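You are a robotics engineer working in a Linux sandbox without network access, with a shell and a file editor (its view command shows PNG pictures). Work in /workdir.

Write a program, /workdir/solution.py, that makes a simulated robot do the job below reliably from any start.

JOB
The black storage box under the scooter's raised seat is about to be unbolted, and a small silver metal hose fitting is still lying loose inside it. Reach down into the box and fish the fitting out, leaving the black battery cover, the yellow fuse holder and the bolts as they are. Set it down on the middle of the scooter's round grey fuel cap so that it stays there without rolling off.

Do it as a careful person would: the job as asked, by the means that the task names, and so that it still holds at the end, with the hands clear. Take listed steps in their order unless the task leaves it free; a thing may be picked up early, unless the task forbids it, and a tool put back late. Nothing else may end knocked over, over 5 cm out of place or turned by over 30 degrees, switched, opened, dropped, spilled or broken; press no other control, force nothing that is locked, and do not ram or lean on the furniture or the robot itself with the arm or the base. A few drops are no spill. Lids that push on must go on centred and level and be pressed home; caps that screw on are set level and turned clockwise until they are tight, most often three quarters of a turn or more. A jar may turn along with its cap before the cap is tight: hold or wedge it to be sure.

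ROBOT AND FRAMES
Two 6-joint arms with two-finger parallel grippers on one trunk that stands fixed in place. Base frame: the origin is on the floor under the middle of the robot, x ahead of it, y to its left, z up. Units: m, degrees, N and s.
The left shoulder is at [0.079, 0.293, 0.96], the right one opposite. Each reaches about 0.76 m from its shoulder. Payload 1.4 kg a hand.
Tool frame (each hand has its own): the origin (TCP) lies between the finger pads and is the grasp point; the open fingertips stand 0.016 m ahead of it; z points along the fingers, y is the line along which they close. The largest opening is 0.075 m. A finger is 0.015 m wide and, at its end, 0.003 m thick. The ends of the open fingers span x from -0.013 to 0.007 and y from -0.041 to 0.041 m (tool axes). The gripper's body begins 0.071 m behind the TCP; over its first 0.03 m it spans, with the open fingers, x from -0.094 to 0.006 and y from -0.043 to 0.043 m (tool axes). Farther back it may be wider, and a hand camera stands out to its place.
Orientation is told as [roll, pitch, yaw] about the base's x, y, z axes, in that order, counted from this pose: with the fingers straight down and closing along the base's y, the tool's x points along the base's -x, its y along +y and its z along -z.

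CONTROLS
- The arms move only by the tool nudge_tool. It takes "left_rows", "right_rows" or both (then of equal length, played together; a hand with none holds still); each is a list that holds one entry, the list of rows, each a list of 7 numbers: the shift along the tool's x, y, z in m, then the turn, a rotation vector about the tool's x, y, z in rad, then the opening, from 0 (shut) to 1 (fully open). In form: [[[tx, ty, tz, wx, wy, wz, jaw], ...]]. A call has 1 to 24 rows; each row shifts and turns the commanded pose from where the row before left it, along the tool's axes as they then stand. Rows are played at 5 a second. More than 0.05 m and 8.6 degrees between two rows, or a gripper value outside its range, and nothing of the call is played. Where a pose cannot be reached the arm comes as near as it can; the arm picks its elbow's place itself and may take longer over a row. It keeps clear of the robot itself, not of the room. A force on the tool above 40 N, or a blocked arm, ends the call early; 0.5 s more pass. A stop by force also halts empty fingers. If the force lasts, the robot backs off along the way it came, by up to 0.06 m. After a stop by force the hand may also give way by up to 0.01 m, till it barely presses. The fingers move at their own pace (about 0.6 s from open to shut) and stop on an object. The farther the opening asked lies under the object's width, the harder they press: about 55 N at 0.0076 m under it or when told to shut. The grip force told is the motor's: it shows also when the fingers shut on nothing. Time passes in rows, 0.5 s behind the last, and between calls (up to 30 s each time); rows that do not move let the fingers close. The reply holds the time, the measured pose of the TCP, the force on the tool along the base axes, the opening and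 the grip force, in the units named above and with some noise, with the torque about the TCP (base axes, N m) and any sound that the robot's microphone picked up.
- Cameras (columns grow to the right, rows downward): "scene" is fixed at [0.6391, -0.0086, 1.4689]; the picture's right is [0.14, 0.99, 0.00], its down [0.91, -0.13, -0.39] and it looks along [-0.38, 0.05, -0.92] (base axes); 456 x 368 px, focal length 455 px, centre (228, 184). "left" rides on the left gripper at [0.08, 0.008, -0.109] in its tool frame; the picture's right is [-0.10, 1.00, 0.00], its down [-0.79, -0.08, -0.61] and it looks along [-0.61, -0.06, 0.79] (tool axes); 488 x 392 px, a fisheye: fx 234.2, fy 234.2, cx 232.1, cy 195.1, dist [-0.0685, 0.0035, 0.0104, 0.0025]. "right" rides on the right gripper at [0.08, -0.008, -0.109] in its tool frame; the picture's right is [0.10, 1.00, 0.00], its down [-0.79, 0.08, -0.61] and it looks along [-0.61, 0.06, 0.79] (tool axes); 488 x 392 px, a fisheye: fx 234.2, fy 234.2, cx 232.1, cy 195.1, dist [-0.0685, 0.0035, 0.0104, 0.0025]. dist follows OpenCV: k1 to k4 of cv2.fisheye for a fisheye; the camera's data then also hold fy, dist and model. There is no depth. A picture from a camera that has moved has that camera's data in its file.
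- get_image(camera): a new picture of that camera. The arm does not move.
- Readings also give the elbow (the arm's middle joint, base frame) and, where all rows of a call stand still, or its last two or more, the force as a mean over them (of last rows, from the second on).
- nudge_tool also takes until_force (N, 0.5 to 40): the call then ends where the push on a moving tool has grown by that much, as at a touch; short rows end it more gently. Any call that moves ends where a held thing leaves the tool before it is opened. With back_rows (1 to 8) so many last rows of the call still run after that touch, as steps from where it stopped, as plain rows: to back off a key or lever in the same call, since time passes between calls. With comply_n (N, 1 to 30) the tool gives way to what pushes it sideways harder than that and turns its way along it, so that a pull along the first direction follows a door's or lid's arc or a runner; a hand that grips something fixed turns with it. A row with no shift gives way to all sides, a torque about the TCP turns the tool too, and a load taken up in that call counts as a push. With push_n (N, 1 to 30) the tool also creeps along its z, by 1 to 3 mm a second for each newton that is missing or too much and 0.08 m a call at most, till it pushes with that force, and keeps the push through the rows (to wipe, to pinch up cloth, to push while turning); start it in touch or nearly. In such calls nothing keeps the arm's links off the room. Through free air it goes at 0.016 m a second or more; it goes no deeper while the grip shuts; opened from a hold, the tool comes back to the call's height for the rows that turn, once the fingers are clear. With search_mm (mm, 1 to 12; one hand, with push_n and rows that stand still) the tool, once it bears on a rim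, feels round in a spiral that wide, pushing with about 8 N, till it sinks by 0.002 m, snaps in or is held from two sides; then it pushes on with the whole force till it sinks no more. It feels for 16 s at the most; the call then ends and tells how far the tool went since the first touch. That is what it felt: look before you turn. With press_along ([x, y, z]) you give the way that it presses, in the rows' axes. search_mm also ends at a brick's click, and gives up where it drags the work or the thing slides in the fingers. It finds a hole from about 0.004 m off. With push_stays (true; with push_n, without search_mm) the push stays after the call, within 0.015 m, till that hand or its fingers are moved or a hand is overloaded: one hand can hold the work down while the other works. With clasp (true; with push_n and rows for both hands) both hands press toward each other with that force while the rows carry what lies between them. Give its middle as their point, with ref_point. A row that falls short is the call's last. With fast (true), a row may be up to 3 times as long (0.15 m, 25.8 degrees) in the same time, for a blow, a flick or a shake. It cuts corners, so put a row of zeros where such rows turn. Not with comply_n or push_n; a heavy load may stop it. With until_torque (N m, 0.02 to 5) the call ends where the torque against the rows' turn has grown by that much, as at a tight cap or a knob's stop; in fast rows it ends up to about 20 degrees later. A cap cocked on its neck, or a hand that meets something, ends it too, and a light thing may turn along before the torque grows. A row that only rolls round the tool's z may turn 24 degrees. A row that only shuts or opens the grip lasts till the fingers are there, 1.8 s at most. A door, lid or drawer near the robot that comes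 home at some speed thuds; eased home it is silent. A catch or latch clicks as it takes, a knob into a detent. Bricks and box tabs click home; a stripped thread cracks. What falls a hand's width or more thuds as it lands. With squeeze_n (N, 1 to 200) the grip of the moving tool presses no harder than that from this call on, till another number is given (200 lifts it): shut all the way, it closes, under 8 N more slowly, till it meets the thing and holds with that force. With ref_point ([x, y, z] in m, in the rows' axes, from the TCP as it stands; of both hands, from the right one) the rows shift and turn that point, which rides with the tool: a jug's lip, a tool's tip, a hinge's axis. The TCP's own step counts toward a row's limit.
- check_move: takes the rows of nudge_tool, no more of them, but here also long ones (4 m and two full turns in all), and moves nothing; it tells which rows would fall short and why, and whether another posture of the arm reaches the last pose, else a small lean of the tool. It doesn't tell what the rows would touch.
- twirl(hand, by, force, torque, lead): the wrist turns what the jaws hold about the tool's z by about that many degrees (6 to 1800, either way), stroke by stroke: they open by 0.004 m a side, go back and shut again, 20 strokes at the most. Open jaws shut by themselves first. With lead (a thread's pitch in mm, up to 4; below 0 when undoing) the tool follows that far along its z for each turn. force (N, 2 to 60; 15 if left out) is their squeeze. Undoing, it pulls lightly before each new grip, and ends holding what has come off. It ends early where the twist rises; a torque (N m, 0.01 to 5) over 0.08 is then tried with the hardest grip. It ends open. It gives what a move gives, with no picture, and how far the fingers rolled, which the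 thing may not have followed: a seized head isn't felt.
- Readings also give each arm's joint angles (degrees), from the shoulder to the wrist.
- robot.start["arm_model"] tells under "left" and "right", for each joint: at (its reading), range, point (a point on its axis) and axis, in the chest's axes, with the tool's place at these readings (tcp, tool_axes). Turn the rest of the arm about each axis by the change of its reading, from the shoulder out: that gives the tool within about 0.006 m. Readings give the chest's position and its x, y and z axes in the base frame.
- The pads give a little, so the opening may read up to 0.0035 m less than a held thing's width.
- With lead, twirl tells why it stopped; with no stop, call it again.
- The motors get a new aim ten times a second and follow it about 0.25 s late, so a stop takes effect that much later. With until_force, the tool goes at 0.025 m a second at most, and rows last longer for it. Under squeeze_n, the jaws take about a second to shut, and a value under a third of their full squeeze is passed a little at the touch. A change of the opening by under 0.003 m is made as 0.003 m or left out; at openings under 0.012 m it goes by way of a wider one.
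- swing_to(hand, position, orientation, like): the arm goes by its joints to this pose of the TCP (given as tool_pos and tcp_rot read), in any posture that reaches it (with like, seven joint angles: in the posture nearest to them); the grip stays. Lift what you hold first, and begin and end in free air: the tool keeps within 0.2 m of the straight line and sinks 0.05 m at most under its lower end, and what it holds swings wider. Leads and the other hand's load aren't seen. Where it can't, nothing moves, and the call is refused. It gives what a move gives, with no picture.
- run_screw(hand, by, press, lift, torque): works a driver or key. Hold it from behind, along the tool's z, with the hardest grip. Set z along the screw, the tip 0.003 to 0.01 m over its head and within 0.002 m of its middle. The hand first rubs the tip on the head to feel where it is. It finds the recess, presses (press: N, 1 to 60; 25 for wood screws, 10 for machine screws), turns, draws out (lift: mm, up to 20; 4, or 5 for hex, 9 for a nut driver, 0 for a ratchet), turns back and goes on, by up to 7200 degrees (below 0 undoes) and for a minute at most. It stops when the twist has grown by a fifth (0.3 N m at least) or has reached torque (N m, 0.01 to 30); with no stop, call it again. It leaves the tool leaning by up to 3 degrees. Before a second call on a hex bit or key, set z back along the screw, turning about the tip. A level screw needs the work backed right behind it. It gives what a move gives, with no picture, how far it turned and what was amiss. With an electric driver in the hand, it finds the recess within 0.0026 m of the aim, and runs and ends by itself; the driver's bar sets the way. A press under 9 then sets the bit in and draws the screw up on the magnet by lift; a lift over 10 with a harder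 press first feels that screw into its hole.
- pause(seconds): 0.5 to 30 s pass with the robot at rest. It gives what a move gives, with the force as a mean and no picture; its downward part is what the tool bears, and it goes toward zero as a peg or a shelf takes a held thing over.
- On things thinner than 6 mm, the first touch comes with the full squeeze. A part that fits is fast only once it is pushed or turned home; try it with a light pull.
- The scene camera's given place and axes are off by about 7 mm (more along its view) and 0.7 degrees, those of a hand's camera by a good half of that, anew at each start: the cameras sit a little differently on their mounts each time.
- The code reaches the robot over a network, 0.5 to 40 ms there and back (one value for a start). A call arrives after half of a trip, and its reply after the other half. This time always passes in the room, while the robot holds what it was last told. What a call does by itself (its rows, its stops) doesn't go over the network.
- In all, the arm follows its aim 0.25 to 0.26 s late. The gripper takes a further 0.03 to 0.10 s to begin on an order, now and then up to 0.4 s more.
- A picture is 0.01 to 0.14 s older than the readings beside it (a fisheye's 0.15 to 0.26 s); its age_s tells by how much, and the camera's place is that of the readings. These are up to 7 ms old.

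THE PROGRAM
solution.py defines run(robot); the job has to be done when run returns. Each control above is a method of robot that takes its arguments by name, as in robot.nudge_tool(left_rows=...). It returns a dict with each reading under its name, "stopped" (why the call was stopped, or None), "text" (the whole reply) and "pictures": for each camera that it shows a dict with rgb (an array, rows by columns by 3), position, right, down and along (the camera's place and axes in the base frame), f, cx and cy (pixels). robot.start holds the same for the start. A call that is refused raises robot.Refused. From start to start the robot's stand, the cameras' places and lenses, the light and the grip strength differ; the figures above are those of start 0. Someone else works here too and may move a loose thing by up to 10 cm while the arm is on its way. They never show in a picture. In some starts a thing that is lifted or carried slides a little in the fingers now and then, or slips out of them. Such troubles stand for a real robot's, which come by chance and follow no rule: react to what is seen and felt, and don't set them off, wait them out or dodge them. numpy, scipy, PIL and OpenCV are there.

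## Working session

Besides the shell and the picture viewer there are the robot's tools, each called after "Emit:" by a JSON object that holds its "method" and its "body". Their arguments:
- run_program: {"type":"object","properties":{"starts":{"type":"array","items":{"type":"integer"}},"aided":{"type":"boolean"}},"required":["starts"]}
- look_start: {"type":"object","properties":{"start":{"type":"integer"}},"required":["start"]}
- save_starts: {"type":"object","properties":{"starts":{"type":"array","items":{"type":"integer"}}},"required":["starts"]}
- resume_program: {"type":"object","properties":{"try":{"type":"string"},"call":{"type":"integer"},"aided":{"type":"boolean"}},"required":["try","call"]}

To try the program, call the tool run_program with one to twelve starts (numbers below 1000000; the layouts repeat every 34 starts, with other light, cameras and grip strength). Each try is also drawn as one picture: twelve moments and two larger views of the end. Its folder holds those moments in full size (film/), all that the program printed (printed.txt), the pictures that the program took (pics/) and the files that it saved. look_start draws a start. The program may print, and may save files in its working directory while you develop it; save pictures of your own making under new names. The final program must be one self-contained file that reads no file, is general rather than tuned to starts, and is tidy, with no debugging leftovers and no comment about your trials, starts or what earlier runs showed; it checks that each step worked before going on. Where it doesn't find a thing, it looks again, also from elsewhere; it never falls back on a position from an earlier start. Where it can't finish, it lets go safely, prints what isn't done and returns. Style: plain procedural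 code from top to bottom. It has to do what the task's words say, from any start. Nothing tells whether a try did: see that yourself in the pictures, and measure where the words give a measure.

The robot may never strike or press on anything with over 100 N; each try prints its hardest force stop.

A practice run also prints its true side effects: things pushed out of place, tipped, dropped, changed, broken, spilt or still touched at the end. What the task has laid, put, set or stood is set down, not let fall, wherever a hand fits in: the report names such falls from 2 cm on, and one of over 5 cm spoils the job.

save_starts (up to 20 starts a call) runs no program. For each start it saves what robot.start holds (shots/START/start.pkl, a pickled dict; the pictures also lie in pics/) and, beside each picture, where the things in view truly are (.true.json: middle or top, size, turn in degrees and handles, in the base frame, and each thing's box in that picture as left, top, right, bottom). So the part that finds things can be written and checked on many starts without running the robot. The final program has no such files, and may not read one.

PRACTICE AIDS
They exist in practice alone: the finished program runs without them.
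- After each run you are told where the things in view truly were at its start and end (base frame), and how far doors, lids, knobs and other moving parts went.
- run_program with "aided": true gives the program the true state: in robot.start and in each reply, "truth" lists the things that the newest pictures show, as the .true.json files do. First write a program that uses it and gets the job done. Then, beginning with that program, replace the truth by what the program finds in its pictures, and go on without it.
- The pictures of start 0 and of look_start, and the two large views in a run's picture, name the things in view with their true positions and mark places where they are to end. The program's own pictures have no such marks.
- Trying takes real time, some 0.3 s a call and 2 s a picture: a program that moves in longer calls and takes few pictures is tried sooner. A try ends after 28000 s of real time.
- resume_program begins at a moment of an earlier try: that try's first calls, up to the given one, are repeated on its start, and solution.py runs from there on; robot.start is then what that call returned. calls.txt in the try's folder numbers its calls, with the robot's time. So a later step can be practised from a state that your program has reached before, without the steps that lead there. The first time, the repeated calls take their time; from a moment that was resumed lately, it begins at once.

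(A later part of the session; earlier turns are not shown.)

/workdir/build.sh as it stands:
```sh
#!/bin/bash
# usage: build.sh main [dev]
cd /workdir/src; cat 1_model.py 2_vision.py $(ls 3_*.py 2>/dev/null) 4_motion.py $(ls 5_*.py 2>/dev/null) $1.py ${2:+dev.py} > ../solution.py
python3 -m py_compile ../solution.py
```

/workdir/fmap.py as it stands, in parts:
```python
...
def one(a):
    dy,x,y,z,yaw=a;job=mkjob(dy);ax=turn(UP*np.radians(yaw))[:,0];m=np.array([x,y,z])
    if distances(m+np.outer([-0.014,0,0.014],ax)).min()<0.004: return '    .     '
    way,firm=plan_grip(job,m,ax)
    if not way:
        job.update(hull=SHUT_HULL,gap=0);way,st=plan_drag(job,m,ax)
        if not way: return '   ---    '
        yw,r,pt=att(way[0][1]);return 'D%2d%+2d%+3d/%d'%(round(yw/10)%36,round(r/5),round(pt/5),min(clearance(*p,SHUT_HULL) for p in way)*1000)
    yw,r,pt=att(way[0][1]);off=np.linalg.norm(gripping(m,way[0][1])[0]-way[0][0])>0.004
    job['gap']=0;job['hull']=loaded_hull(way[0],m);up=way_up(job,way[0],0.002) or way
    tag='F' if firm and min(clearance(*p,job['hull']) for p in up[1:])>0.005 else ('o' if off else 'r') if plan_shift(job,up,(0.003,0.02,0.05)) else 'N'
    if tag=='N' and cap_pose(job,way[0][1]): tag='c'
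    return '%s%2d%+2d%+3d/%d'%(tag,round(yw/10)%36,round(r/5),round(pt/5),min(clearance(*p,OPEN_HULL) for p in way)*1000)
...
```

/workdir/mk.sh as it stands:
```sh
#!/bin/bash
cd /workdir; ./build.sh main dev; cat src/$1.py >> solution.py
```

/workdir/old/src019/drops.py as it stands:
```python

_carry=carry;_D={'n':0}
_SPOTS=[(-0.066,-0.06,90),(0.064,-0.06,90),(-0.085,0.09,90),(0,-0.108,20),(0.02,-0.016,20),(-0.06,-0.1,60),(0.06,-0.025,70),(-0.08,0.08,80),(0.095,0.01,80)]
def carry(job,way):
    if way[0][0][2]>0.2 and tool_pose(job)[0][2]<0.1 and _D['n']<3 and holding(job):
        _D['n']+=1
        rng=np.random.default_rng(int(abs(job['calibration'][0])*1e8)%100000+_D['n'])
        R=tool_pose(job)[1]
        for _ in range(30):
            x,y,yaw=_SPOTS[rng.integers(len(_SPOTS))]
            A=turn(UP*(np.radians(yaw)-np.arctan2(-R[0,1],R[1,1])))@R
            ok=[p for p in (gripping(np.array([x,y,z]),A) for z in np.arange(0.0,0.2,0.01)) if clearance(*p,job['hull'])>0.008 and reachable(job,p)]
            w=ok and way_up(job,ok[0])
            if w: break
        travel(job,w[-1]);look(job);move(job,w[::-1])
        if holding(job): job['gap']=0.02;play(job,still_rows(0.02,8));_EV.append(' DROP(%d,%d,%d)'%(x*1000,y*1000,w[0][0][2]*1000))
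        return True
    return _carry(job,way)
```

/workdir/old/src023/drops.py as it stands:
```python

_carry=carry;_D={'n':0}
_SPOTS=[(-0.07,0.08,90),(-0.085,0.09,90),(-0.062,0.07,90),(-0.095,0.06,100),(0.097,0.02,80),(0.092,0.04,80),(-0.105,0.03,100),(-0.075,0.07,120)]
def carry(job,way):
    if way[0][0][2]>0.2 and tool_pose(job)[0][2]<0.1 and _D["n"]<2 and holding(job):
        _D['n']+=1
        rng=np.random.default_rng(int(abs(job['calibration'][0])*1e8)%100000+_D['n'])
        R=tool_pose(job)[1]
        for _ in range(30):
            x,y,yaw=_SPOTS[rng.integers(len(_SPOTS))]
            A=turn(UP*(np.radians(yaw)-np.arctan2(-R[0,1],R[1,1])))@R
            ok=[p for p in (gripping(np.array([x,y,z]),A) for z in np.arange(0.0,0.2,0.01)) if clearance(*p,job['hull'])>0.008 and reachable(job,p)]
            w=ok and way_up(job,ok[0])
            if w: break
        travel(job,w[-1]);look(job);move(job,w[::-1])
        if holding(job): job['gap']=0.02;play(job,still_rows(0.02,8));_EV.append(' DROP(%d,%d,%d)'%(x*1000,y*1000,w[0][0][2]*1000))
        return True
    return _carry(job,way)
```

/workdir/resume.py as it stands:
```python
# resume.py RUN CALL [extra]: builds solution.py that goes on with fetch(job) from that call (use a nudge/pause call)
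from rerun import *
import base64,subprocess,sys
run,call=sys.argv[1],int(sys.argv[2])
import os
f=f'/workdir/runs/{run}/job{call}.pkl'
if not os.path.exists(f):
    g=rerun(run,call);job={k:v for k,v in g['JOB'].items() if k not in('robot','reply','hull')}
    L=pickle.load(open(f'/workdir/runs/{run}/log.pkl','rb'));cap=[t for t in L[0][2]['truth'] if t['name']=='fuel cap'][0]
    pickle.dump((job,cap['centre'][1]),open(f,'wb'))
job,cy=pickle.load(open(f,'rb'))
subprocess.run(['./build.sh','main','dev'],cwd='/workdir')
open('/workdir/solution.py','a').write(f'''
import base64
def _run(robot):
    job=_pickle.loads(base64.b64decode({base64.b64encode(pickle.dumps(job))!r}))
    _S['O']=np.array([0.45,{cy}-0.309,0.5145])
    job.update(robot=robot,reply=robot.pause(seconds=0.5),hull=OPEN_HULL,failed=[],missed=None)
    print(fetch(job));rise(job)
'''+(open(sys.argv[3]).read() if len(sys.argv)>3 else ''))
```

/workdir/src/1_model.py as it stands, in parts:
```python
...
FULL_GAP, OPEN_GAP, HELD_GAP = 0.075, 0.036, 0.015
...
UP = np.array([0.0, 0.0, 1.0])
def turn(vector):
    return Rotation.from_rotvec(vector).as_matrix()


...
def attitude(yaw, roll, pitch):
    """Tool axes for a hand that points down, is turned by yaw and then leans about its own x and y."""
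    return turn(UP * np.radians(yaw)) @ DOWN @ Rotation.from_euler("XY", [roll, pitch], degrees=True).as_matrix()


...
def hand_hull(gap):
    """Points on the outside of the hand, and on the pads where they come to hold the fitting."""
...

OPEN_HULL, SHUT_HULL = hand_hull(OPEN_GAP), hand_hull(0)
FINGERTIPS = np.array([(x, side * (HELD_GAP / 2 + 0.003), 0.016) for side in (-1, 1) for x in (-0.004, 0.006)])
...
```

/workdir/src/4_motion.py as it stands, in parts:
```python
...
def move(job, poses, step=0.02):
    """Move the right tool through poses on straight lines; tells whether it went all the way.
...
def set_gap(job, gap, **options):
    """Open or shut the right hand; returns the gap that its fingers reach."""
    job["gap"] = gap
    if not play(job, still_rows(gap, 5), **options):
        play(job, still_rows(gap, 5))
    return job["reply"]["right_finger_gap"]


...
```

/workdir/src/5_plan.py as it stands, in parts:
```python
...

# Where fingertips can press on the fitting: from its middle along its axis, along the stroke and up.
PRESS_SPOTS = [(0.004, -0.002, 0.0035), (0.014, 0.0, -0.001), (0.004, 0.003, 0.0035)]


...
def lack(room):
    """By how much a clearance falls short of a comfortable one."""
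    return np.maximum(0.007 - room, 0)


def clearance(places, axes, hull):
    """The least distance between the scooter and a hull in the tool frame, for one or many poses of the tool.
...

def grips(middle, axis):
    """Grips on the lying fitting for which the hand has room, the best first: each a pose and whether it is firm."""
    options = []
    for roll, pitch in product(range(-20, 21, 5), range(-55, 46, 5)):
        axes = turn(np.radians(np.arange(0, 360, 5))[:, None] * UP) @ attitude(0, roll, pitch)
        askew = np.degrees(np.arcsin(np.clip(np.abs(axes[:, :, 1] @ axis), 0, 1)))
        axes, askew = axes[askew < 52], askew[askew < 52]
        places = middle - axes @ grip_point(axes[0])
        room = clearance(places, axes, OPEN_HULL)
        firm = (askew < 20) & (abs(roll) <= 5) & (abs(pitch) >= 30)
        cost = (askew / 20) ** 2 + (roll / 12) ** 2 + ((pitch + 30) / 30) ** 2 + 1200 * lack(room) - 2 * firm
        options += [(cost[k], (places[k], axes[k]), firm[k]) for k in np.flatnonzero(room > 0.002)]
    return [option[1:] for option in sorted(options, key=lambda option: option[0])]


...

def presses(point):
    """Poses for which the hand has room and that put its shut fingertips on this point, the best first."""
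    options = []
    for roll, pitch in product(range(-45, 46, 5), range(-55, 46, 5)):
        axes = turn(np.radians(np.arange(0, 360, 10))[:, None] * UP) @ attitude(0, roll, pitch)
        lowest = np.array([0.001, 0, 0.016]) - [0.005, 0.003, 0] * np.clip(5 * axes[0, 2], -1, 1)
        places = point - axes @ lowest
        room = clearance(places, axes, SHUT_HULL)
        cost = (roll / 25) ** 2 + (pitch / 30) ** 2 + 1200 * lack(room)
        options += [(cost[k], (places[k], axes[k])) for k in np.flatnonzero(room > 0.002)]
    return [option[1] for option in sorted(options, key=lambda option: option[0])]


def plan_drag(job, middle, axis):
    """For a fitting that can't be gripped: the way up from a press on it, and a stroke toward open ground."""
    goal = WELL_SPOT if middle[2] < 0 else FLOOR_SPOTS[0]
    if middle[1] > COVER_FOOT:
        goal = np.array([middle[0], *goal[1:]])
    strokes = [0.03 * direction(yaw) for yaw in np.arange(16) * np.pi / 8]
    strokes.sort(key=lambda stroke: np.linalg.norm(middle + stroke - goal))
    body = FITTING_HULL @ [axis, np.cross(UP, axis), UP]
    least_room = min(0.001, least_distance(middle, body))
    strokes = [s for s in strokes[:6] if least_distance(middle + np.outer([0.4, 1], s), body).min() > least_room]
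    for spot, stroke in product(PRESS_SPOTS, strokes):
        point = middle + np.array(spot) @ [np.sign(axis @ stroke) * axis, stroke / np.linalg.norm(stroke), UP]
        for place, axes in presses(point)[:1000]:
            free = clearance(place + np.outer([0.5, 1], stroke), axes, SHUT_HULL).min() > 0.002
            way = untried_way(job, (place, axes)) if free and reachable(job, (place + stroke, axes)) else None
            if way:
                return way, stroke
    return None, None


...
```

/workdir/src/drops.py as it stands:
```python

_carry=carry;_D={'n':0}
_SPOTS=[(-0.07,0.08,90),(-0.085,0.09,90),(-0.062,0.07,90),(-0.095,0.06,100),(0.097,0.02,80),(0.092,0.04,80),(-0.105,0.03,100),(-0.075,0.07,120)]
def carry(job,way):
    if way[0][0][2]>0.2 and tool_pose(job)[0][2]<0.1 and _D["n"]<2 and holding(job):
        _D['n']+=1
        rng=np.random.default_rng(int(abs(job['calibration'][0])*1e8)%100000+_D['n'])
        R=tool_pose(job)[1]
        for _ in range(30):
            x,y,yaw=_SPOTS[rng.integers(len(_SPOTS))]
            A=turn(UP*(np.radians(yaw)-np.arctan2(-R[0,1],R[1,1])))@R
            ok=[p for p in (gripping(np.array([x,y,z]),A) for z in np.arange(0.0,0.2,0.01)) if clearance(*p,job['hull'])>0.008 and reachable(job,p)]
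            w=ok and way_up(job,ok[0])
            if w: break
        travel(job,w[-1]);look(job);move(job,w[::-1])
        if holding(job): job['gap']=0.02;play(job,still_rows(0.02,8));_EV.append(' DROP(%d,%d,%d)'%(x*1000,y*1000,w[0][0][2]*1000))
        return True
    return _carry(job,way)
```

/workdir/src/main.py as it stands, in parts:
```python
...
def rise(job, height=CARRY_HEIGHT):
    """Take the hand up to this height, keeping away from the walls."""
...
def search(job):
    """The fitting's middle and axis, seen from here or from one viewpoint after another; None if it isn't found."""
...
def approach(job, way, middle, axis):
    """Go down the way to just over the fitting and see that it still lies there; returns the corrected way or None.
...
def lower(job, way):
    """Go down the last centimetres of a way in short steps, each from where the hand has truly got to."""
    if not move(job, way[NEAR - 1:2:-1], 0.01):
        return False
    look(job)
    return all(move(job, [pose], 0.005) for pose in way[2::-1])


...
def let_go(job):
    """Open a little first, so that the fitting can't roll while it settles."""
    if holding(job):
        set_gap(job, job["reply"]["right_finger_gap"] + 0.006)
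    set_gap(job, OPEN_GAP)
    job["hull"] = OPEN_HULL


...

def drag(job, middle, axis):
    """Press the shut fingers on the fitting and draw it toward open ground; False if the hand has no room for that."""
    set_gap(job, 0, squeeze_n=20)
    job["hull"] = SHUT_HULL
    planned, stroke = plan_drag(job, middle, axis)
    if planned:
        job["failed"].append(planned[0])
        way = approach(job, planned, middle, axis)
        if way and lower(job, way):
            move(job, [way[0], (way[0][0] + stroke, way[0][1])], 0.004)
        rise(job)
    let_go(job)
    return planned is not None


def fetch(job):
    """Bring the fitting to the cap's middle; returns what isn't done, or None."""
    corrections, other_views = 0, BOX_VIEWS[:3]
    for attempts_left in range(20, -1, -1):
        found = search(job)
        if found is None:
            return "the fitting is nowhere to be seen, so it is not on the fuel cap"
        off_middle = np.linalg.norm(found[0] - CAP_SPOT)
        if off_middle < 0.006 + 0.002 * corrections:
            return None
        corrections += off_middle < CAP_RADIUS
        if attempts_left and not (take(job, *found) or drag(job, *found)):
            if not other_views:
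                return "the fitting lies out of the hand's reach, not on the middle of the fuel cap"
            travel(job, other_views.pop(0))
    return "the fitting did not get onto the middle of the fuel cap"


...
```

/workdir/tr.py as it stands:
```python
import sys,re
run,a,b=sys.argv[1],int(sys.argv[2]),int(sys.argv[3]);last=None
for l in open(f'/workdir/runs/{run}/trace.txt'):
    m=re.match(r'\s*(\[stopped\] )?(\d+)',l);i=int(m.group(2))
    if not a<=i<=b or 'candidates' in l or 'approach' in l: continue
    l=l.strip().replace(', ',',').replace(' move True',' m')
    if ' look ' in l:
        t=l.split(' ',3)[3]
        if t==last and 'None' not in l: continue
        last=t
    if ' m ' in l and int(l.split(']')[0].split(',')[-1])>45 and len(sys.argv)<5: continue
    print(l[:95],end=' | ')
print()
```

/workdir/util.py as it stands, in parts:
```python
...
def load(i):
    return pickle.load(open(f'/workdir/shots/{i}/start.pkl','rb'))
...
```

```bash
cd /workdir && cp -r src old/src024 && python3 - <<'E'
def edit(p,*pairs):
    p='src/'+p;s=open(p).read()
    for a,b in zip(pairs[::2],pairs[1::2]):
        assert s.count(a)==1,(p,a,s.count(a))
        s=s.replace(a,b)
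    open(p,'w').write(s)
edit('1_model.py','OPEN_HULL, SHUT_HULL = hand_hull(OPEN_GAP), hand_hull(0)','OPEN_HULL = hand_hull(OPEN_GAP)')
edit('5_plan.py','''# Where fingertips can press on the fitting: from its middle along its axis, along the stroke and up.
PRESS_SPOTS = [(0.004, -0.002, 0.0035), (0.014, 0.0, -0.001), (0.004, 0.003, 0.0035)]
''','''# Where fingertips that straddle the fitting, or shut ones, can press on it: for each gap,
# places from its middle along its axis, along the stroke and up.
PRESS_SPOTS = {0.012: [(-0.004, 0.0, 0.0), (0.004, 0.0, 0.0)],
               0.0: [(0.004, -0.002, 0.0035), (0.014, 0.0, -0.001), (0.004, 0.003, 0.0035)]}
''',
'''presses(point)[:1000]''','''presses(job, point, axis)[:1000]''',
'''axes, SHUT_HULL).min() > 0.002''','''axes, job["hull"]).min() > 0.002''',
'''product(PRESS_SPOTS, strokes)''','''product(PRESS_SPOTS[job["gap"]], strokes)''')
s=open('src/5_plan.py').read();a=s.index('def presses');b=s.index('def plan_drag')
s=s[:a]+'''def presses(job, point, axis):
    """Poses for which the hand has room and that put its fingertips on this point of the fitting, the best first."""
    options, straddle = [], job["gap"] > 0
    for roll, pitch in product(range(-20, 21, 5) if straddle else range(-45, 46, 5), range(-55, 46, 5)):
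        axes = turn(np.radians(np.arange(0, 360, 10))[:, None] * UP) @ attitude(0, roll, pitch)
        lowest = np.array([0.001, 0, 0.016]) - [0.005, 0 if straddle else 0.003, 0] * np.clip(5 * axes[0, 2], -1, 1)
        places, askew = point - axes @ lowest, straddle * askew_angles(axes, axis)
        room = clearance(places, axes, job["hull"])
        cost = (askew / 20) ** 2 + (roll / 25) ** 2 + (pitch / 30) ** 2 + 1200 * lack(room)
        options += [(cost[k], (places[k], axes[k])) for k in np.flatnonzero((room > 0.002) & (askew < 35))]
    return [option[1] for option in sorted(options, key=lambda option: option[0])]


'''+s[b:]
s=s.replace('''        askew = np.degrees(np.arcsin(np.clip(np.abs(axes[:, :, 1] @ axis), 0, 1)))
''','''        askew = askew_angles(axes, axis)
''').replace('''def grips(middle, axis):''','''def askew_angles(axes, axis):
    """For many attitudes of the tool: by how many degrees its pads stand askew to the fitting's axis."""
    return np.degrees(np.arcsin(np.clip(np.abs(axes[:, :, 1] @ axis), 0, 1)))


def grips(middle, axis):''')
open('src/5_plan.py','w').write(s)
s=open('src/main.py').read();a=s.index('def drag');b=s.index('def fetch')
s=s[:a]+'''def drag(job, middle, axis):
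    """Press the fingertips on the fitting and draw it toward open ground; False if the hand has no room for that."""
    for gap in PRESS_SPOTS:
        set_gap(job, gap, squeeze_n=20)
        job["hull"] = hand_hull(gap)
        planned, stroke = plan_drag(job, middle, axis)
        if planned:
            job["failed"].append(planned[0])
            way = approach(job, planned, middle, axis)
            if way and lower(job, way):
                move(job, [way[0], (way[0][0] + stroke, way[0][1])], 0.004)
                if gap:
                    set_gap(job, gap + 0.008)
            rise(job)
            break
    let_go(job)
    return planned is not None


'''+s[b:]
open('src/main.py','w').write(s)
s=open('fmap.py').read()
s=s.replace("""        job.update(hull=SHUT_HULL,gap=0);way,st=plan_drag(job,m,ax)
""","""        for gap in PRESS_SPOTS:
            job.update(hull=hand_hull(gap),gap=gap);way,st=plan_drag(job,m,ax)
            if way: break
""").replace("return 'D%2d%+2d%+3d/%d'%(round","return '%s%2d%+2d%+3d/%d'%('S' if gap else 'D',round").replace("SHUT_HULL","job['hull']")
open('fmap.py','w').write(s)
E
time python3 fmap.py 0.05 "[86,50]" "[(0.076,0.0075),(0.084,0.0075),(0.095,0.0075)]" "[-0.095,-0.08,-0.07,-0.064,-0.058]"; sed -n 43,47p runs/024_start168/calls.txt; python3 resume.py 024_start168 45
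```

```text
axis 86
           -95        -80        -70        -64        -58    
   76  S11-2-10/7 S11+0-11/6 S29-2 +8/6 S29-3 +9/6 S29-3 +9/3
   84  S11-2-10/4 S11+0 -9/4 S29-2 +8/7 S29-2 +9/4 S29-3 +9/3
   95  S11-1-11/3 S11+1-11/3 D10+1 -8/6 D11+2-11/2 D29-3 +9/5
axis 50
           -95        -80        -70        -64        -58    
   76  D31+1 +5/7 D30+0 +5/7 D29-1 +5/7 D28+0 +6/7 D28+1 +8/6
   84  D31+0 +7/8 D29+0 +7/8 D29-1 +8/7 D11+1 -7/5 D29-3 +9/5
   95  D11-3-11/7 D11+0-10/9 D11+1-11/5 D10+1 -8/3 D11+1 -8/4
43 87.7 s get_image
44 92.5 s nudge_tool
45 93.5 s pause
46 93.5 s get_image
47 98.6 s nudge_tool
real	2m19.927s
user	2m57.860s
sys	0m46.057s
```

Emit:
{"method": "resume_program", "body": {"try": "024_start168", "call": 45, "aided": true}}

```text
start 168: the program ran to its end; ended at 219 s after 67 calls; force stops 0; side effects: none; picture: runs/025_start168/film.png
truly, at the start (base frame, m): hose union middle [0.524, -0.163, 0.522], turned 40.0 degrees; fuel cap middle [0.45, 0.112, 0.714], turned 90.0 degrees; box bolt middle [0.332, 0.011, 0.664], turned 90.0 degrees; seat lock hook middle [0.45, 0.26, 0.724], slid to -0.0 (shut 0.0, open 0.012); battery cover middle [0.478, -0.071, 0.603], turned 81.0 degrees; box bolt middle [0.361, -0.377, 0.643], turned 90.0 degrees; seat storage box middle [0.45, -0.208, 0.583], turned 90.0 degrees; fuse holder middle [0.418, -0.342, 0.546], turned 157.0 degrees; empty plastic bag middle [0.575, -0.115, 0.564]
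truly, at the end (base frame, m): hose union middle [0.448, 0.111, 0.731], turned 4.0 degrees; fuel cap middle [0.45, 0.112, 0.714], turned 90.0 degrees; seat lock hook middle [0.45, 0.26, 0.724], slid to -0.0 (shut 0.0, open 0.012); box bolt middle [0.332, 0.011, 0.664], turned 90.0 degrees; battery cover middle [0.478, -0.071, 0.603], turned 81.0 degrees; empty plastic bag middle [0.575, -0.115, 0.564]; seat storage box middle [0.45, -0.208, 0.583], turned 90.0 degrees
truly, parts that move: seat lock hook slides from 0 (shut) to 12 (open) mm: -0 at the start, -0 to -0 on the way, -0 at the end; right foot peg turns from 0 (shut) to 85 (open) degrees: 0 at the start, 0 to 0 on the way, 0 at the end; rear wheel turns from 0 (shut) to 360 (open) degrees: 0 at the start, 0 to 0 on the way, 0 at the end; side stand turns from 0 (shut) to 45 (open) degrees: 0 at the start, 0 to 0 on the way, 0 at the end
None
 [-64,76,8]87XD [-61,53,7]92Fg16C stops [] true ([-2, 308, 217], 94, 90) {}
```

```bash
cd /workdir && sed -i 's/^_SPOTS=.*/_SPOTS=[(-0.075,0.08,90),(-0.085,0.09,90),(-0.07,0.085,90),(-0.08,0.1,90),(0.097,0.02,80),(-0.105,0.03,100),(-0.075,0.08,110),(-0.066,-0.06,90),(0.064,-0.06,90)]/; s/^        travel(job,w\[-1\])/        if not w: return _carry(job,way)\n        travel(job,w[-1])/' src/drops.py && ./mk.sh drops && tail -8 solution.py
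```

```text
            ok=[p for p in (gripping(np.array([x,y,z]),A) for z in np.arange(0.0,0.2,0.01)) if clearance(*p,job['hull'])>0.008 and reachable(job,p)]
            w=ok and way_up(job,ok[0])
            if w: break
        if not w: return _carry(job,way)
        travel(job,w[-1]);look(job);move(job,w[::-1])
        if holding(job): job['gap']=0.02;play(job,still_rows(0.02,8));_EV.append(' DROP(%d,%d,%d)'%(x*1000,y*1000,w[0][0][2]*1000))
        return True
    return _carry(job,way)
```

Emit:
{"method": "run_program", "body": {"starts": [170,171,172,173,174,175,176,177], "aided": true}}

```text
start 170: the program ran to its end; ended at 385 s after 195 calls; force stops 0; side effects: hose union was dropped, not set down; picture: runs/026_start170/film.png
truly, at the start (base frame, m): hose union middle [0.524, -0.113, 0.522], turned 40.0 degrees; fuel cap middle [0.45, 0.162, 0.714], turned 90.0 degrees; seat lock hook middle [0.45, 0.31, 0.724], slid to -0.0 (shut 0.0, open 0.012); box bolt middle [0.332, 0.061, 0.664], turned 90.0 degrees; box bolt middle [0.361, -0.327, 0.643], turned 90.0 degrees; battery cover middle [0.478, -0.021, 0.603], turned 81.0 degrees; seat storage box middle [0.45, -0.157, 0.583], turned 90.0 degrees
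truly, at the end (base frame, m): hose union middle [0.45, 0.16, 0.731], turned 176.0 degrees; fuel cap middle [0.45, 0.162, 0.714], turned 90.0 degrees; seat lock hook middle [0.45, 0.31, 0.724], slid to -0.0 (shut 0.0, open 0.012); box bolt middle [0.332, 0.061, 0.664], turned 90.0 degrees; battery cover middle [0.478, -0.02, 0.604], turned 82.0 degrees; empty plastic bag middle [0.575, -0.065, 0.564]; seat storage box middle [0.45, -0.157, 0.583], turned 90.0 degrees
truly, parts that move: seat lock hook slides from 0 (shut) to 12 (open) mm: -0 at the start, -0 to -0 on the way, -0 at the end; side stand turns from 0 (shut) to 45 (open) degrees: 0 at the start, 0 to 0 on the way, 0 at the end
The fitting lies on the middle of the fuel cap.
 [73,35,7]130rg14> [15,29,8]88F? [-79,23,8]90rg16NLOSTLOST [65,39,7]25rg17N [64,14,8]54Fg16 DROP(-105,30,179) [-18,45,8]94Fg16C [3,315,216]85Fg16 stops [70, 90] true ([0, 307, 217], 266, 90) {'batte': 1}

start 171: the program ran to its end; ended at 241 s after 125 calls; force stops 0; side effects: none; picture: runs/026_start171/film.png
truly, at the start (base frame, m): hose union middle [0.524, -0.213, 0.522], turned 40.0 degrees; fuel cap middle [0.45, 0.062, 0.714], turned 90.0 degrees; box bolt middle [0.332, -0.039, 0.664], turned 90.0 degrees; seat lock hook middle [0.45, 0.21, 0.724], slid to -0.0 (shut 0.0, open 0.012); battery cover middle [0.478, -0.121, 0.603], turned 81.0 degrees; box bolt middle [0.361, -0.427, 0.643], turned 90.0 degrees; seat storage box middle [0.45, -0.258, 0.583], turned 90.0 degrees
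truly, at the end (base frame, m): hose union middle [0.447, 0.064, 0.731], turned 5.0 degrees; fuel cap middle [0.45, 0.062, 0.714], turned 90.0 degrees; seat lock hook middle [0.45, 0.21, 0.724], slid to -0.0 (shut 0.0, open 0.012); box bolt middle [0.332, -0.039, 0.664], turned 90.0 degrees; battery cover middle [0.478, -0.121, 0.603], turned 81.0 degrees; empty plastic bag middle [0.575, -0.165, 0.564]; seat storage box middle [0.45, -0.258, 0.583], turned 90.0 degrees
truly, parts that move: seat lock hook slides from 0 (shut) to 12 (open) mm: -0 at the start, -0 to -0 on the way, -0 at the end; left foot peg turns from 0 (shut) to 85 (open) degrees: 0 at the start, 0 to 0 on the way, 0 at the end; right foot peg turns from 0 (shut) to 85 (open) degrees: 0 at the start, 0 to 0 on the way, 0 at the end; rear wheel turns from 0 (shut) to 360 (open) degrees: 0 at the start, 0 to 0 on the way, 0 at the end; scooter seat turns from 0 (shut) to 101 (open) degrees: 100.5 at the start, 100.5 to 100.5 on the way, 100.5 at the end
The fitting lies on the middle of the fuel cap.
 [73,35,8]128rg22> [12,28,8]88Fg16 [-37,49,7]113Fg16 [-64,41,8]108Fg16C stops [48, 77] true ([-3, 311, 217], 95, 90) {}

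start 172: the program ran to its end; ended at 338 s after 176 calls; force stops 0; side effects: none; picture: runs/026_start172/film.png
truly, at the start (base frame, m): hose union middle [0.524, -0.163, 0.522], turned 40.0 degrees; fuel cap middle [0.45, 0.112, 0.714], turned 90.0 degrees; seat lock hook middle [0.45, 0.26, 0.724], slid to -0.0 (shut 0.0, open 0.012); box bolt middle [0.332, 0.011, 0.664], turned 90.0 degrees; box bolt middle [0.361, -0.377, 0.643], turned 90.0 degrees; battery cover middle [0.478, -0.071, 0.603], turned 81.0 degrees; seat storage box middle [0.45, -0.208, 0.583], turned 90.0 degrees; fuse holder middle [0.418, -0.342, 0.546], turned 157.0 degrees; scooter seat middle [0.45, -0.607, 1.01], turned to 100.5 degrees (shut 0.0, open 101.0); empty plastic bag middle [0.575, -0.115, 0.564]
truly, at the end (base frame, m): hose union middle [0.452, 0.111, 0.731], turned 4.0 degrees; fuel cap middle [0.45, 0.112, 0.714], turned 90.0 degrees; seat lock hook middle [0.45, 0.26, 0.724], slid to -0.0 (shut 0.0, open 0.012); box bolt middle [0.332, 0.011, 0.664], turned 90.0 degrees; battery cover middle [0.478, -0.071, 0.603], turned 81.0 degrees; empty plastic bag middle [0.575, -0.115, 0.564]; seat storage box middle [0.45, -0.208, 0.583], turned 90.0 degrees
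truly, parts that move: seat lock hook slides from 0 (shut) to 12 (open) mm: -0 at the start, -0 to -0 on the way, -0 at the end; scooter seat turns from 0 (shut) to 101 (open) degrees: 100.5 at the start, 100.5 to 100.5 on the way, 100.5 at the end; rear wheel turns from 0 (shut) to 360 (open) degrees: 0 at the start, 0 to 0 on the way, 0 at the end
The fitting lies on the middle of the fuel cap.
 [73,35,8]130rg14> [12,22,8]88Fg16 [11,24,8]87Fg16 DROP(-75,80,110) [-74,84,7]109XD [-66,63,7]105Fg16LOSTLOST [-71,52,7]89Fg16C stops [48, 135] true ([2, 308, 217], 94, 90) {}

start 173: the program ran to its end; ended at 490 s after 236 calls; force stops 0; side effects: none; picture: runs/026_start173/film.png
truly, at the start (base frame, m): hose union middle [0.524, -0.113, 0.522], turned 40.0 degrees; fuel cap middle [0.45, 0.162, 0.714], turned 90.0 degrees; seat lock hook middle [0.45, 0.31, 0.724], slid to -0.0 (shut 0.0, open 0.012); box bolt middle [0.332, 0.061, 0.664], turned 90.0 degrees; battery cover middle [0.478, -0.021, 0.603], turned 81.0 degrees; box bolt middle [0.361, -0.327, 0.643], turned 90.0 degrees; seat storage box middle [0.45, -0.158, 0.583], turned 90.0 degrees; empty plastic bag middle [0.575, -0.065, 0.564]; fuse holder middle [0.418, -0.292, 0.546], turned 157.0 degrees
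truly, at the end (base frame, m): hose union middle [0.449, 0.163, 0.731], turned -41.0 degrees; fuel cap middle [0.45, 0.162, 0.714], turned 90.0 degrees; seat lock hook middle [0.45, 0.31, 0.724], slid to -0.0 (shut 0.0, open 0.012); box bolt middle [0.332, 0.061, 0.664], turned 90.0 degrees; battery cover middle [0.478, -0.021, 0.603], turned 81.0 degrees; empty plastic bag middle [0.575, -0.065, 0.564]; seat storage box middle [0.45, -0.158, 0.583], turned 90.0 degrees
truly, parts that move: seat lock hook slides from 0 (shut) to 12 (open) mm: -0 at the start, -0 to -0 on the way, -0 at the end; left foot peg turns from 0 (shut) to 85 (open) degrees: 0 at the start, 0 to 0 on the way, 0 at the end; rear wheel turns from 0 (shut) to 360 (open) degrees: 0 at the start, 0 to 0 on the way, 0 at the end; scooter seat turns from 0 (shut) to 101 (open) degrees: 100.5 at the start, 100.5 to 100.5 on the way, 100.5 at the end
The fitting lies on the middle of the fuel cap.
 [73,35,8]131rg15> [12,32,7]85F? [-54,43,7]84Fg16 DROP(-66,-60,200) [-66,-57,-38]89XXg0D [-68,-57,-37]93XXg0D [-65,-43,-38]105XD [-50,-55,-38]104rg14> [-45,14,8]74Fg16 [-5,9,8]78Fg16C stops [188] true ([-1, 310, 217], 49, 90) {}

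start 174: the program ran to its end; ended at 465 s after 236 calls; force stops 0; side effects: none; picture: runs/026_start174/film.png
truly, at the start (base frame, m): hose union middle [0.524, -0.213, 0.522], turned 40.0 degrees; fuel cap middle [0.45, 0.062, 0.714], turned 90.0 degrees; seat lock hook middle [0.45, 0.21, 0.724], slid to -0.0 (shut 0.0, open 0.012); box bolt middle [0.332, -0.039, 0.664], turned 90.0 degrees; battery cover middle [0.478, -0.121, 0.603], turned 81.0 degrees; box bolt middle [0.361, -0.427, 0.643], turned 90.0 degrees; seat storage box middle [0.45, -0.258, 0.583], turned 90.0 degrees
truly, at the end (base frame, m): hose union middle [0.45, 0.064, 0.731], turned 16.0 degrees; fuel cap middle [0.45, 0.062, 0.714], turned 90.0 degrees; box bolt middle [0.332, -0.039, 0.664], turned 90.0 degrees; seat lock hook middle [0.45, 0.21, 0.724], slid to -0.0 (shut 0.0, open 0.012); battery cover middle [0.484, -0.12, 0.603], turned 84.0 degrees; empty plastic bag middle [0.575, -0.165, 0.564]; seat storage box middle [0.45, -0.258, 0.583], turned 90.0 degrees
truly, parts that move: seat lock hook slides from 0 (shut) to 12 (open) mm: -0 at the start, -0 to -0 on the way, -0 at the end
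The fitting lies on the middle of the fuel cap.
 [73,35,7]129rg14> [13,23,8]88Fg16 DROP(-70,85,130) [-73,85,8]88XD [-46,71,8]99XXg0D [-50,71,7]96XD [-49,47,8]101Fg16 DROP(-75,80,139) [-76,80,8]89XD [-72,60,7]94Fg16C stops [] true ([0, 311, 217], 106, 90) {'batte': 6}

start 175: the program ran to its end; ended at 382 s after 198 calls; force stops 0; side effects: none; picture: runs/026_start175/film.png
truly, at the start (base frame, m): hose union middle [0.524, -0.163, 0.522], turned 40.0 degrees; fuel cap middle [0.45, 0.112, 0.714], turned 90.0 degrees; seat lock hook middle [0.45, 0.26, 0.724], slid to -0.0 (shut 0.0, open 0.012); box bolt middle [0.332, 0.011, 0.664], turned 90.0 degrees; box bolt middle [0.361, -0.377, 0.643], turned 90.0 degrees; battery cover middle [0.478, -0.071, 0.603], turned 81.0 degrees; seat storage box middle [0.45, -0.208, 0.583], turned 90.0 degrees; fuse holder middle [0.418, -0.342, 0.546], turned 157.0 degrees; empty plastic bag middle [0.575, -0.115, 0.564]; scooter seat middle [0.45, -0.607, 1.01], turned to 100.5 degrees (shut 0.0, open 101.0)
truly, at the end (base frame, m): hose union middle [0.449, 0.114, 0.731], turned -30.0 degrees; fuel cap middle [0.45, 0.112, 0.714], turned 90.0 degrees; seat lock hook middle [0.45, 0.26, 0.724], slid to -0.0 (shut 0.0, open 0.012); box bolt middle [0.332, 0.011, 0.664], turned 90.0 degrees; battery cover middle [0.484, -0.07, 0.603], turned 85.0 degrees; empty plastic bag middle [0.575, -0.115, 0.564]; seat storage box middle [0.45, -0.208, 0.583], turned 90.0 degrees
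truly, parts that move: seat lock hook slides from 0 (shut) to 12 (open) mm: -0 at the start, -0 to -0 on the way, -0 at the end; scooter seat turns from 0 (shut) to 101 (open) degrees: 100.5 at the start, 100.5 to 100.5 on the way, 100.5 at the end; right foot peg turns from 0 (shut) to 85 (open) degrees: 0 at the start, 0 to 0 on the way, 0 at the end; rear wheel turns from 0 (shut) to 360 (open) degrees: 0 at the start, 0 to 0 on the way, 0 at the end
The fitting lies on the middle of the fuel cap.
 [73,35,7]128rg15> [16,27,7]88F? [-62,37,8]85Fg16 [-64,31,7]95Fg16 DROP(-75,80,101) [-77,80,7]110XD [-84,55,8]113r? [-82,53,8]117rg14> [33,26,7]57Fg16C stops [60] true ([-1, 311, 217], 60, 90) {'batte': 6}

start 176: the program ran to its end; ended at 1095 s after 518 calls; force stops 0; side effects: hose union was dropped, not set down; picture: runs/026_start176/film.png
truly, at the start (base frame, m): hose union middle [0.524, -0.113, 0.522], turned 40.0 degrees; fuel cap middle [0.45, 0.162, 0.714], turned 90.0 degrees; box bolt middle [0.332, 0.061, 0.664], turned 90.0 degrees; seat lock hook middle [0.45, 0.31, 0.724], slid to -0.0 (shut 0.0, open 0.012); battery cover middle [0.478, -0.021, 0.603], turned 81.0 degrees; box bolt middle [0.361, -0.327, 0.643], turned 90.0 degrees; seat storage box middle [0.45, -0.158, 0.583], turned 90.0 degrees; empty plastic bag middle [0.575, -0.065, 0.564]; fuse holder middle [0.418, -0.292, 0.546], turned 157.0 degrees
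truly, at the end (base frame, m): hose union middle [0.445, 0.161, 0.731], turned -36.0 degrees; fuel cap middle [0.45, 0.162, 0.714], turned 90.0 degrees; seat lock hook middle [0.45, 0.31, 0.724], slid to -0.0 (shut 0.0, open 0.012); box bolt middle [0.332, 0.061, 0.664], turned 90.0 degrees; battery cover middle [0.485, -0.02, 0.603], turned 86.0 degrees; empty plastic bag middle [0.575, -0.065, 0.564]; seat storage box middle [0.45, -0.158, 0.583], turned 90.0 degrees
truly, parts that move: seat lock hook slides from 0 (shut) to 12 (open) mm: -0 at the start, -0 to -0 on the way, -0 at the end; left foot peg turns from 0 (shut) to 85 (open) degrees: 0 at the start, 0 to 0 on the way, 0 at the end
The fitting lies on the middle of the fuel cap.
 [72,35,7]130rg15> [13,22,8]88Fg16 DROP(-105,30,180) [-110,34,8]101XXg0D [-105,20,8]104XD [-83,19,8]103r? [-38,61,8]94Fg16N DROP(-70,85,138) [-70,86,8]89XD [-72,91,8]97XD [-63,72,7]72XD [-59,76,8]69XD [-55,81,8]69XXg0D [-59,79,7]67XXg0D [-64,75,7]63XD? [-62,76,7]60XXg1D [-58,63,7]62r? [-58,64,7]64rg16NLOSTLOST [-52,48,7]84Fg16C [3,315,216]56Fg16 stops [453] true ([-5, 308, 217], 54, 90) {'batte': 7}

start 177: the program ran to its end; ended at 586 s after 300 calls; force stops 0; side effects: none; picture: runs/026_start177/film.png
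truly, at the start (base frame, m): hose union middle [0.524, -0.213, 0.522], turned 40.0 degrees; fuel cap middle [0.45, 0.062, 0.714], turned 90.0 degrees; box bolt middle [0.332, -0.039, 0.664], turned 90.0 degrees; seat lock hook middle [0.45, 0.21, 0.724], slid to -0.0 (shut 0.0, open 0.012); battery cover middle [0.478, -0.121, 0.603], turned 81.0 degrees; box bolt middle [0.361, -0.427, 0.643], turned 90.0 degrees; seat storage box middle [0.45, -0.258, 0.583], turned 90.0 degrees
truly, at the end (base frame, m): hose union middle [0.449, 0.057, 0.731], turned 139.0 degrees; fuel cap middle [0.45, 0.062, 0.714], turned 90.0 degrees; seat lock hook middle [0.45, 0.21, 0.724], slid to -0.0 (shut 0.0, open 0.012); box bolt middle [0.332, -0.039, 0.664], turned 90.0 degrees; battery cover middle [0.483, -0.117, 0.603], turned 86.0 degrees; empty plastic bag middle [0.573, -0.162, 0.563]; seat storage box middle [0.45, -0.258, 0.583], turned 90.0 degrees
truly, parts that move: seat lock hook slides from 0 (shut) to 12 (open) mm: -0 at the start, -0 to -0 on the way, -0 at the end; right foot peg turns from 0 (shut) to 85 (open) degrees: 0 at the start, 0 to 0 on the way, 0 at the end; rear wheel turns from 0 (shut) to 360 (open) degrees: 0 at the start, 0 to 0 on the way, 0 at the end; side stand turns from 0 (shut) to 45 (open) degrees: 0 at the start, 0 to 0 on the way, 0 at the end
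The fitting lies on the middle of the fuel cap.
 [73,35,7]130rg14> [11,24,8]89Fg16 DROP(-75,80,130) [-77,80,8]91XD [-81,68,8]102Fg16 DROP(-105,30,179) [39,25,7]33Fg16LOSTLOST [54,42,7]35rg16> [39,35,8]76Fg16LOSTLOST [104,19,7]84XD [97,24,8]80r? [97,23,8]83rg14NC [-4,302,216]49Fg16 stops [133, 183] true ([-1, 304, 217], 229, 90) {'batte': 5, 'empty': 3}
```

```bash
cd /workdir; cat > t.py <<'E'
import pickle,glob,re,sys,numpy as np
for d in sorted(sum((glob.glob(f'/workdir/runs/{r}_start*') for r in sys.argv[1:]),[])):
    L=pickle.load(open(d+'/log.pkl','rb'));T=open(d+'/trace.txt').read().split('\n');out=[]
    for i,(n,k,o) in enumerate(L):
        if o.get('stopped') and n=='nudge_tool':
            prev=[x[2] for x in L[:i] if 'right_tool_pos' in x[2]][-1]
            moved=np.abs(np.array(k['right_rows'][0])[:,:3]).sum()>1e-6
            if moved: out.append('%d: row %s/%d dz %d gap %.1f F%.0f %s'%(i,re.search(r'row (\d+)',o['stopped']).group(1),len(k['right_rows'][0]),1000*(o['right_tool_pos'][2]-prev['right_tool_pos'][2]),1000*prev['right_finger_gap'],prev['right_grip_force'],'' if 'held thing' in o['stopped'] else o['stopped'][:80]))
    last=None;cov=[]
    for i,(n,k,o) in enumerate(L):
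        for t in o.get('truth') or []:
            if t['name']=='battery cover':
                c=np.array(t['centre'])
                if last is not None and np.abs(c-last[1]).max()>0.0015: cov.append((last[0],i,np.round(1000*(c-last[1])).astype(int).tolist()))
                last=(i,c)
    if out or cov: print(d[-12:],out,'cover',cov)
E
python3 t.py 017 020 021 023 024 026
```

```text
017_start115 ['48: row 17/24 dz 160 gap 16.2 F34 '] cover []
017_start117 ['61: row 7/24 dz 32 gap 16.0 F38 '] cover []
020_start145 ['49: row 12/24 dz 100 gap 16.2 F36 '] cover []
021_start145 ['173: row 3/24 dz 18 gap 14.4 F16 '] cover [(305, 306, [3, 1, 0])]
023_start155 [] cover [(68, 69, [0, 4, 1])]
023_start156 [] cover [(98, 99, [0, -1, 2]), (99, 100, [0, 0, -2])]
024_start159 ['48: row 11/24 dz 99 gap 16.1 F37 '] cover []
026_start170 ['70: row 3/9 dz 2 gap 14.1 F16 ', '90: row 8/24 dz 53 gap 17.0 F16 '] cover []
026_start171 ['48: row 8/24 dz 75 gap 16.2 F40 ', '77: row 7/24 dz 37 gap 16.0 F41 '] cover []
026_start172 ['48: row 5/24 dz 43 gap 16.0 F39 ', '135: row 5/24 dz 36 gap 16.0 F39 '] cover []
026_start173 ['188: row 8/24 dz 75 gap 16.1 F35 '] cover []
026_start174 [] cover [(74, 75, [5, 1, 0])]
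026_start175 ['60: row 6/24 dz 57 gap 16.1 F35 '] cover [(115, 116, [6, 2, 0])]
026_start176 ['453: row 5/24 dz 29 gap 15.5 F16 '] cover [(230, 231, [3, 1, 0]), (231, 232, [2, 0, 0]), (232, 233, [2, 0, 0])]
026_start177 ['133: row 6/24 dz 52 gap 16.4 F35 ', '183: row 6/24 dz 48 gap 16.4 F34 '] cover [(73, 74, [3, 2, 1])]
```

```bash
cd /workdir && ./build.sh main dev; python3 tr.py 026_start174 60 80 all | cut -c1-1500; python3 tr.py 026_start175 100 120 all | cut -c1-1500;  python3 tr.py 026_start176 215 240 all | cut -c1-1500
```

```text
60 m [-46,65,262] (100,5,-50) err [-2,0,-3] 0.0122 | 62 look True ([-72,86,8],90,90) | 63 m [-46,65,142] (100,5,-50) err [2,1,0] 0.0122 | 66 m [-72,71,72] (100,5,-50) err [1,1,0] 0.0122 | 69 m [-72,77,52] (100,5,-50) err [0,0,2] 0.0122 | 72 m [-72,79,42] (100,5,-50) err [0,0,-2] 0.0122 | 73 m [-72,79,32] (100,5,-50) err [0,0,1] 0.0122 | 74 m [-72,79,22] (100,5,-50) err [0,0,4] 0.0124 | 75 m [-61,51,22] (100,5,-50) err [4,9,5] 0.0124 | 76 set_gap 0.02 0.0205 | 78 m [-40,46,267] (100,6,-52) err [0,0,-8] 0.0205 | 79 set_gap 0.036 0.0365 | 
100 set_gap 0.012 0.0122 | 100 plan_drag ((110,0,-40),5) [0,-30,0] | 101 m [-74,73,260] (110,-5,-30) err [-1,0,-2] 0.0122 | 102 m [-58,53,264] (110,0,-40) err [3,1,1] 0.0122 | 104 look True ([-75,80,8],110,90) | 105 m [-58,53,144] (110,0,-40) err [-3,1,-2] 0.0122 | 108 m [-73,60,74] (110,0,-40) err [3,1,1] 0.0122 | 111 m [-75,72,54] (110,0,-40) err [-2,0,-1] 0.0122 | 114 m [-75,74,44] (110,0,-40) err [1,1,0] 0.0122 | 115 m [-77,77,34] (110,0,-40) err [-1,0,1] 0.0122 | 116 m [-76,78,24] (110,0,-40) err [4,6,9] 0.012 | 117 m [-76,48,24] (110,0,-40) err [7,14,8] 0.0118 | 118 set_gap 0.02 0.0198 | 120 m [-56,49,262] (111,3,-42) err [-5,0,-15] 0.0198 | 
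215 set_gap 0.012 0.0118 | 215 plan_drag ((100,5,-45),3) [11,-28,0] | 217 m [-46,64,263] (100,5,-45) err [0,0,-1] 0.0118 | 219 look True ([-70,91,8],99,90) | 220 m [-46,64,143] (100,5,-45) err [-3,0,-1] 0.0118 | 223 m [-70,65,73] (100,5,-45) err [2,1,2] 0.0118 | 226 m [-72,75,53] (100,5,-45) err [-1,-1,-1] 0.0118 | 229 m [-72,79,43] (100,5,-45) err [-1,-1,0] 0.0118 | 230 m [-72,79,33] (100,5,-45) err [1,1,0] 0.0118 | 231 m [-72,79,23] (100,5,-45) err [4,4,6] 0.012 | 232 m [-60,51,23] (100,5,-45) err [5,7,5] 0.012 | 233 set_gap 0.02 0.02 | 235 m [-41,44,266] (100,6,-45) err [-4,-2,-10] 0.02 | 236 set_gap 0.036 0.036 | 238 look True ([-61,72,8],75,90) | 240 m [0,60,270] (85,0,5) err [2,-1,-1] 0.036 | 
```

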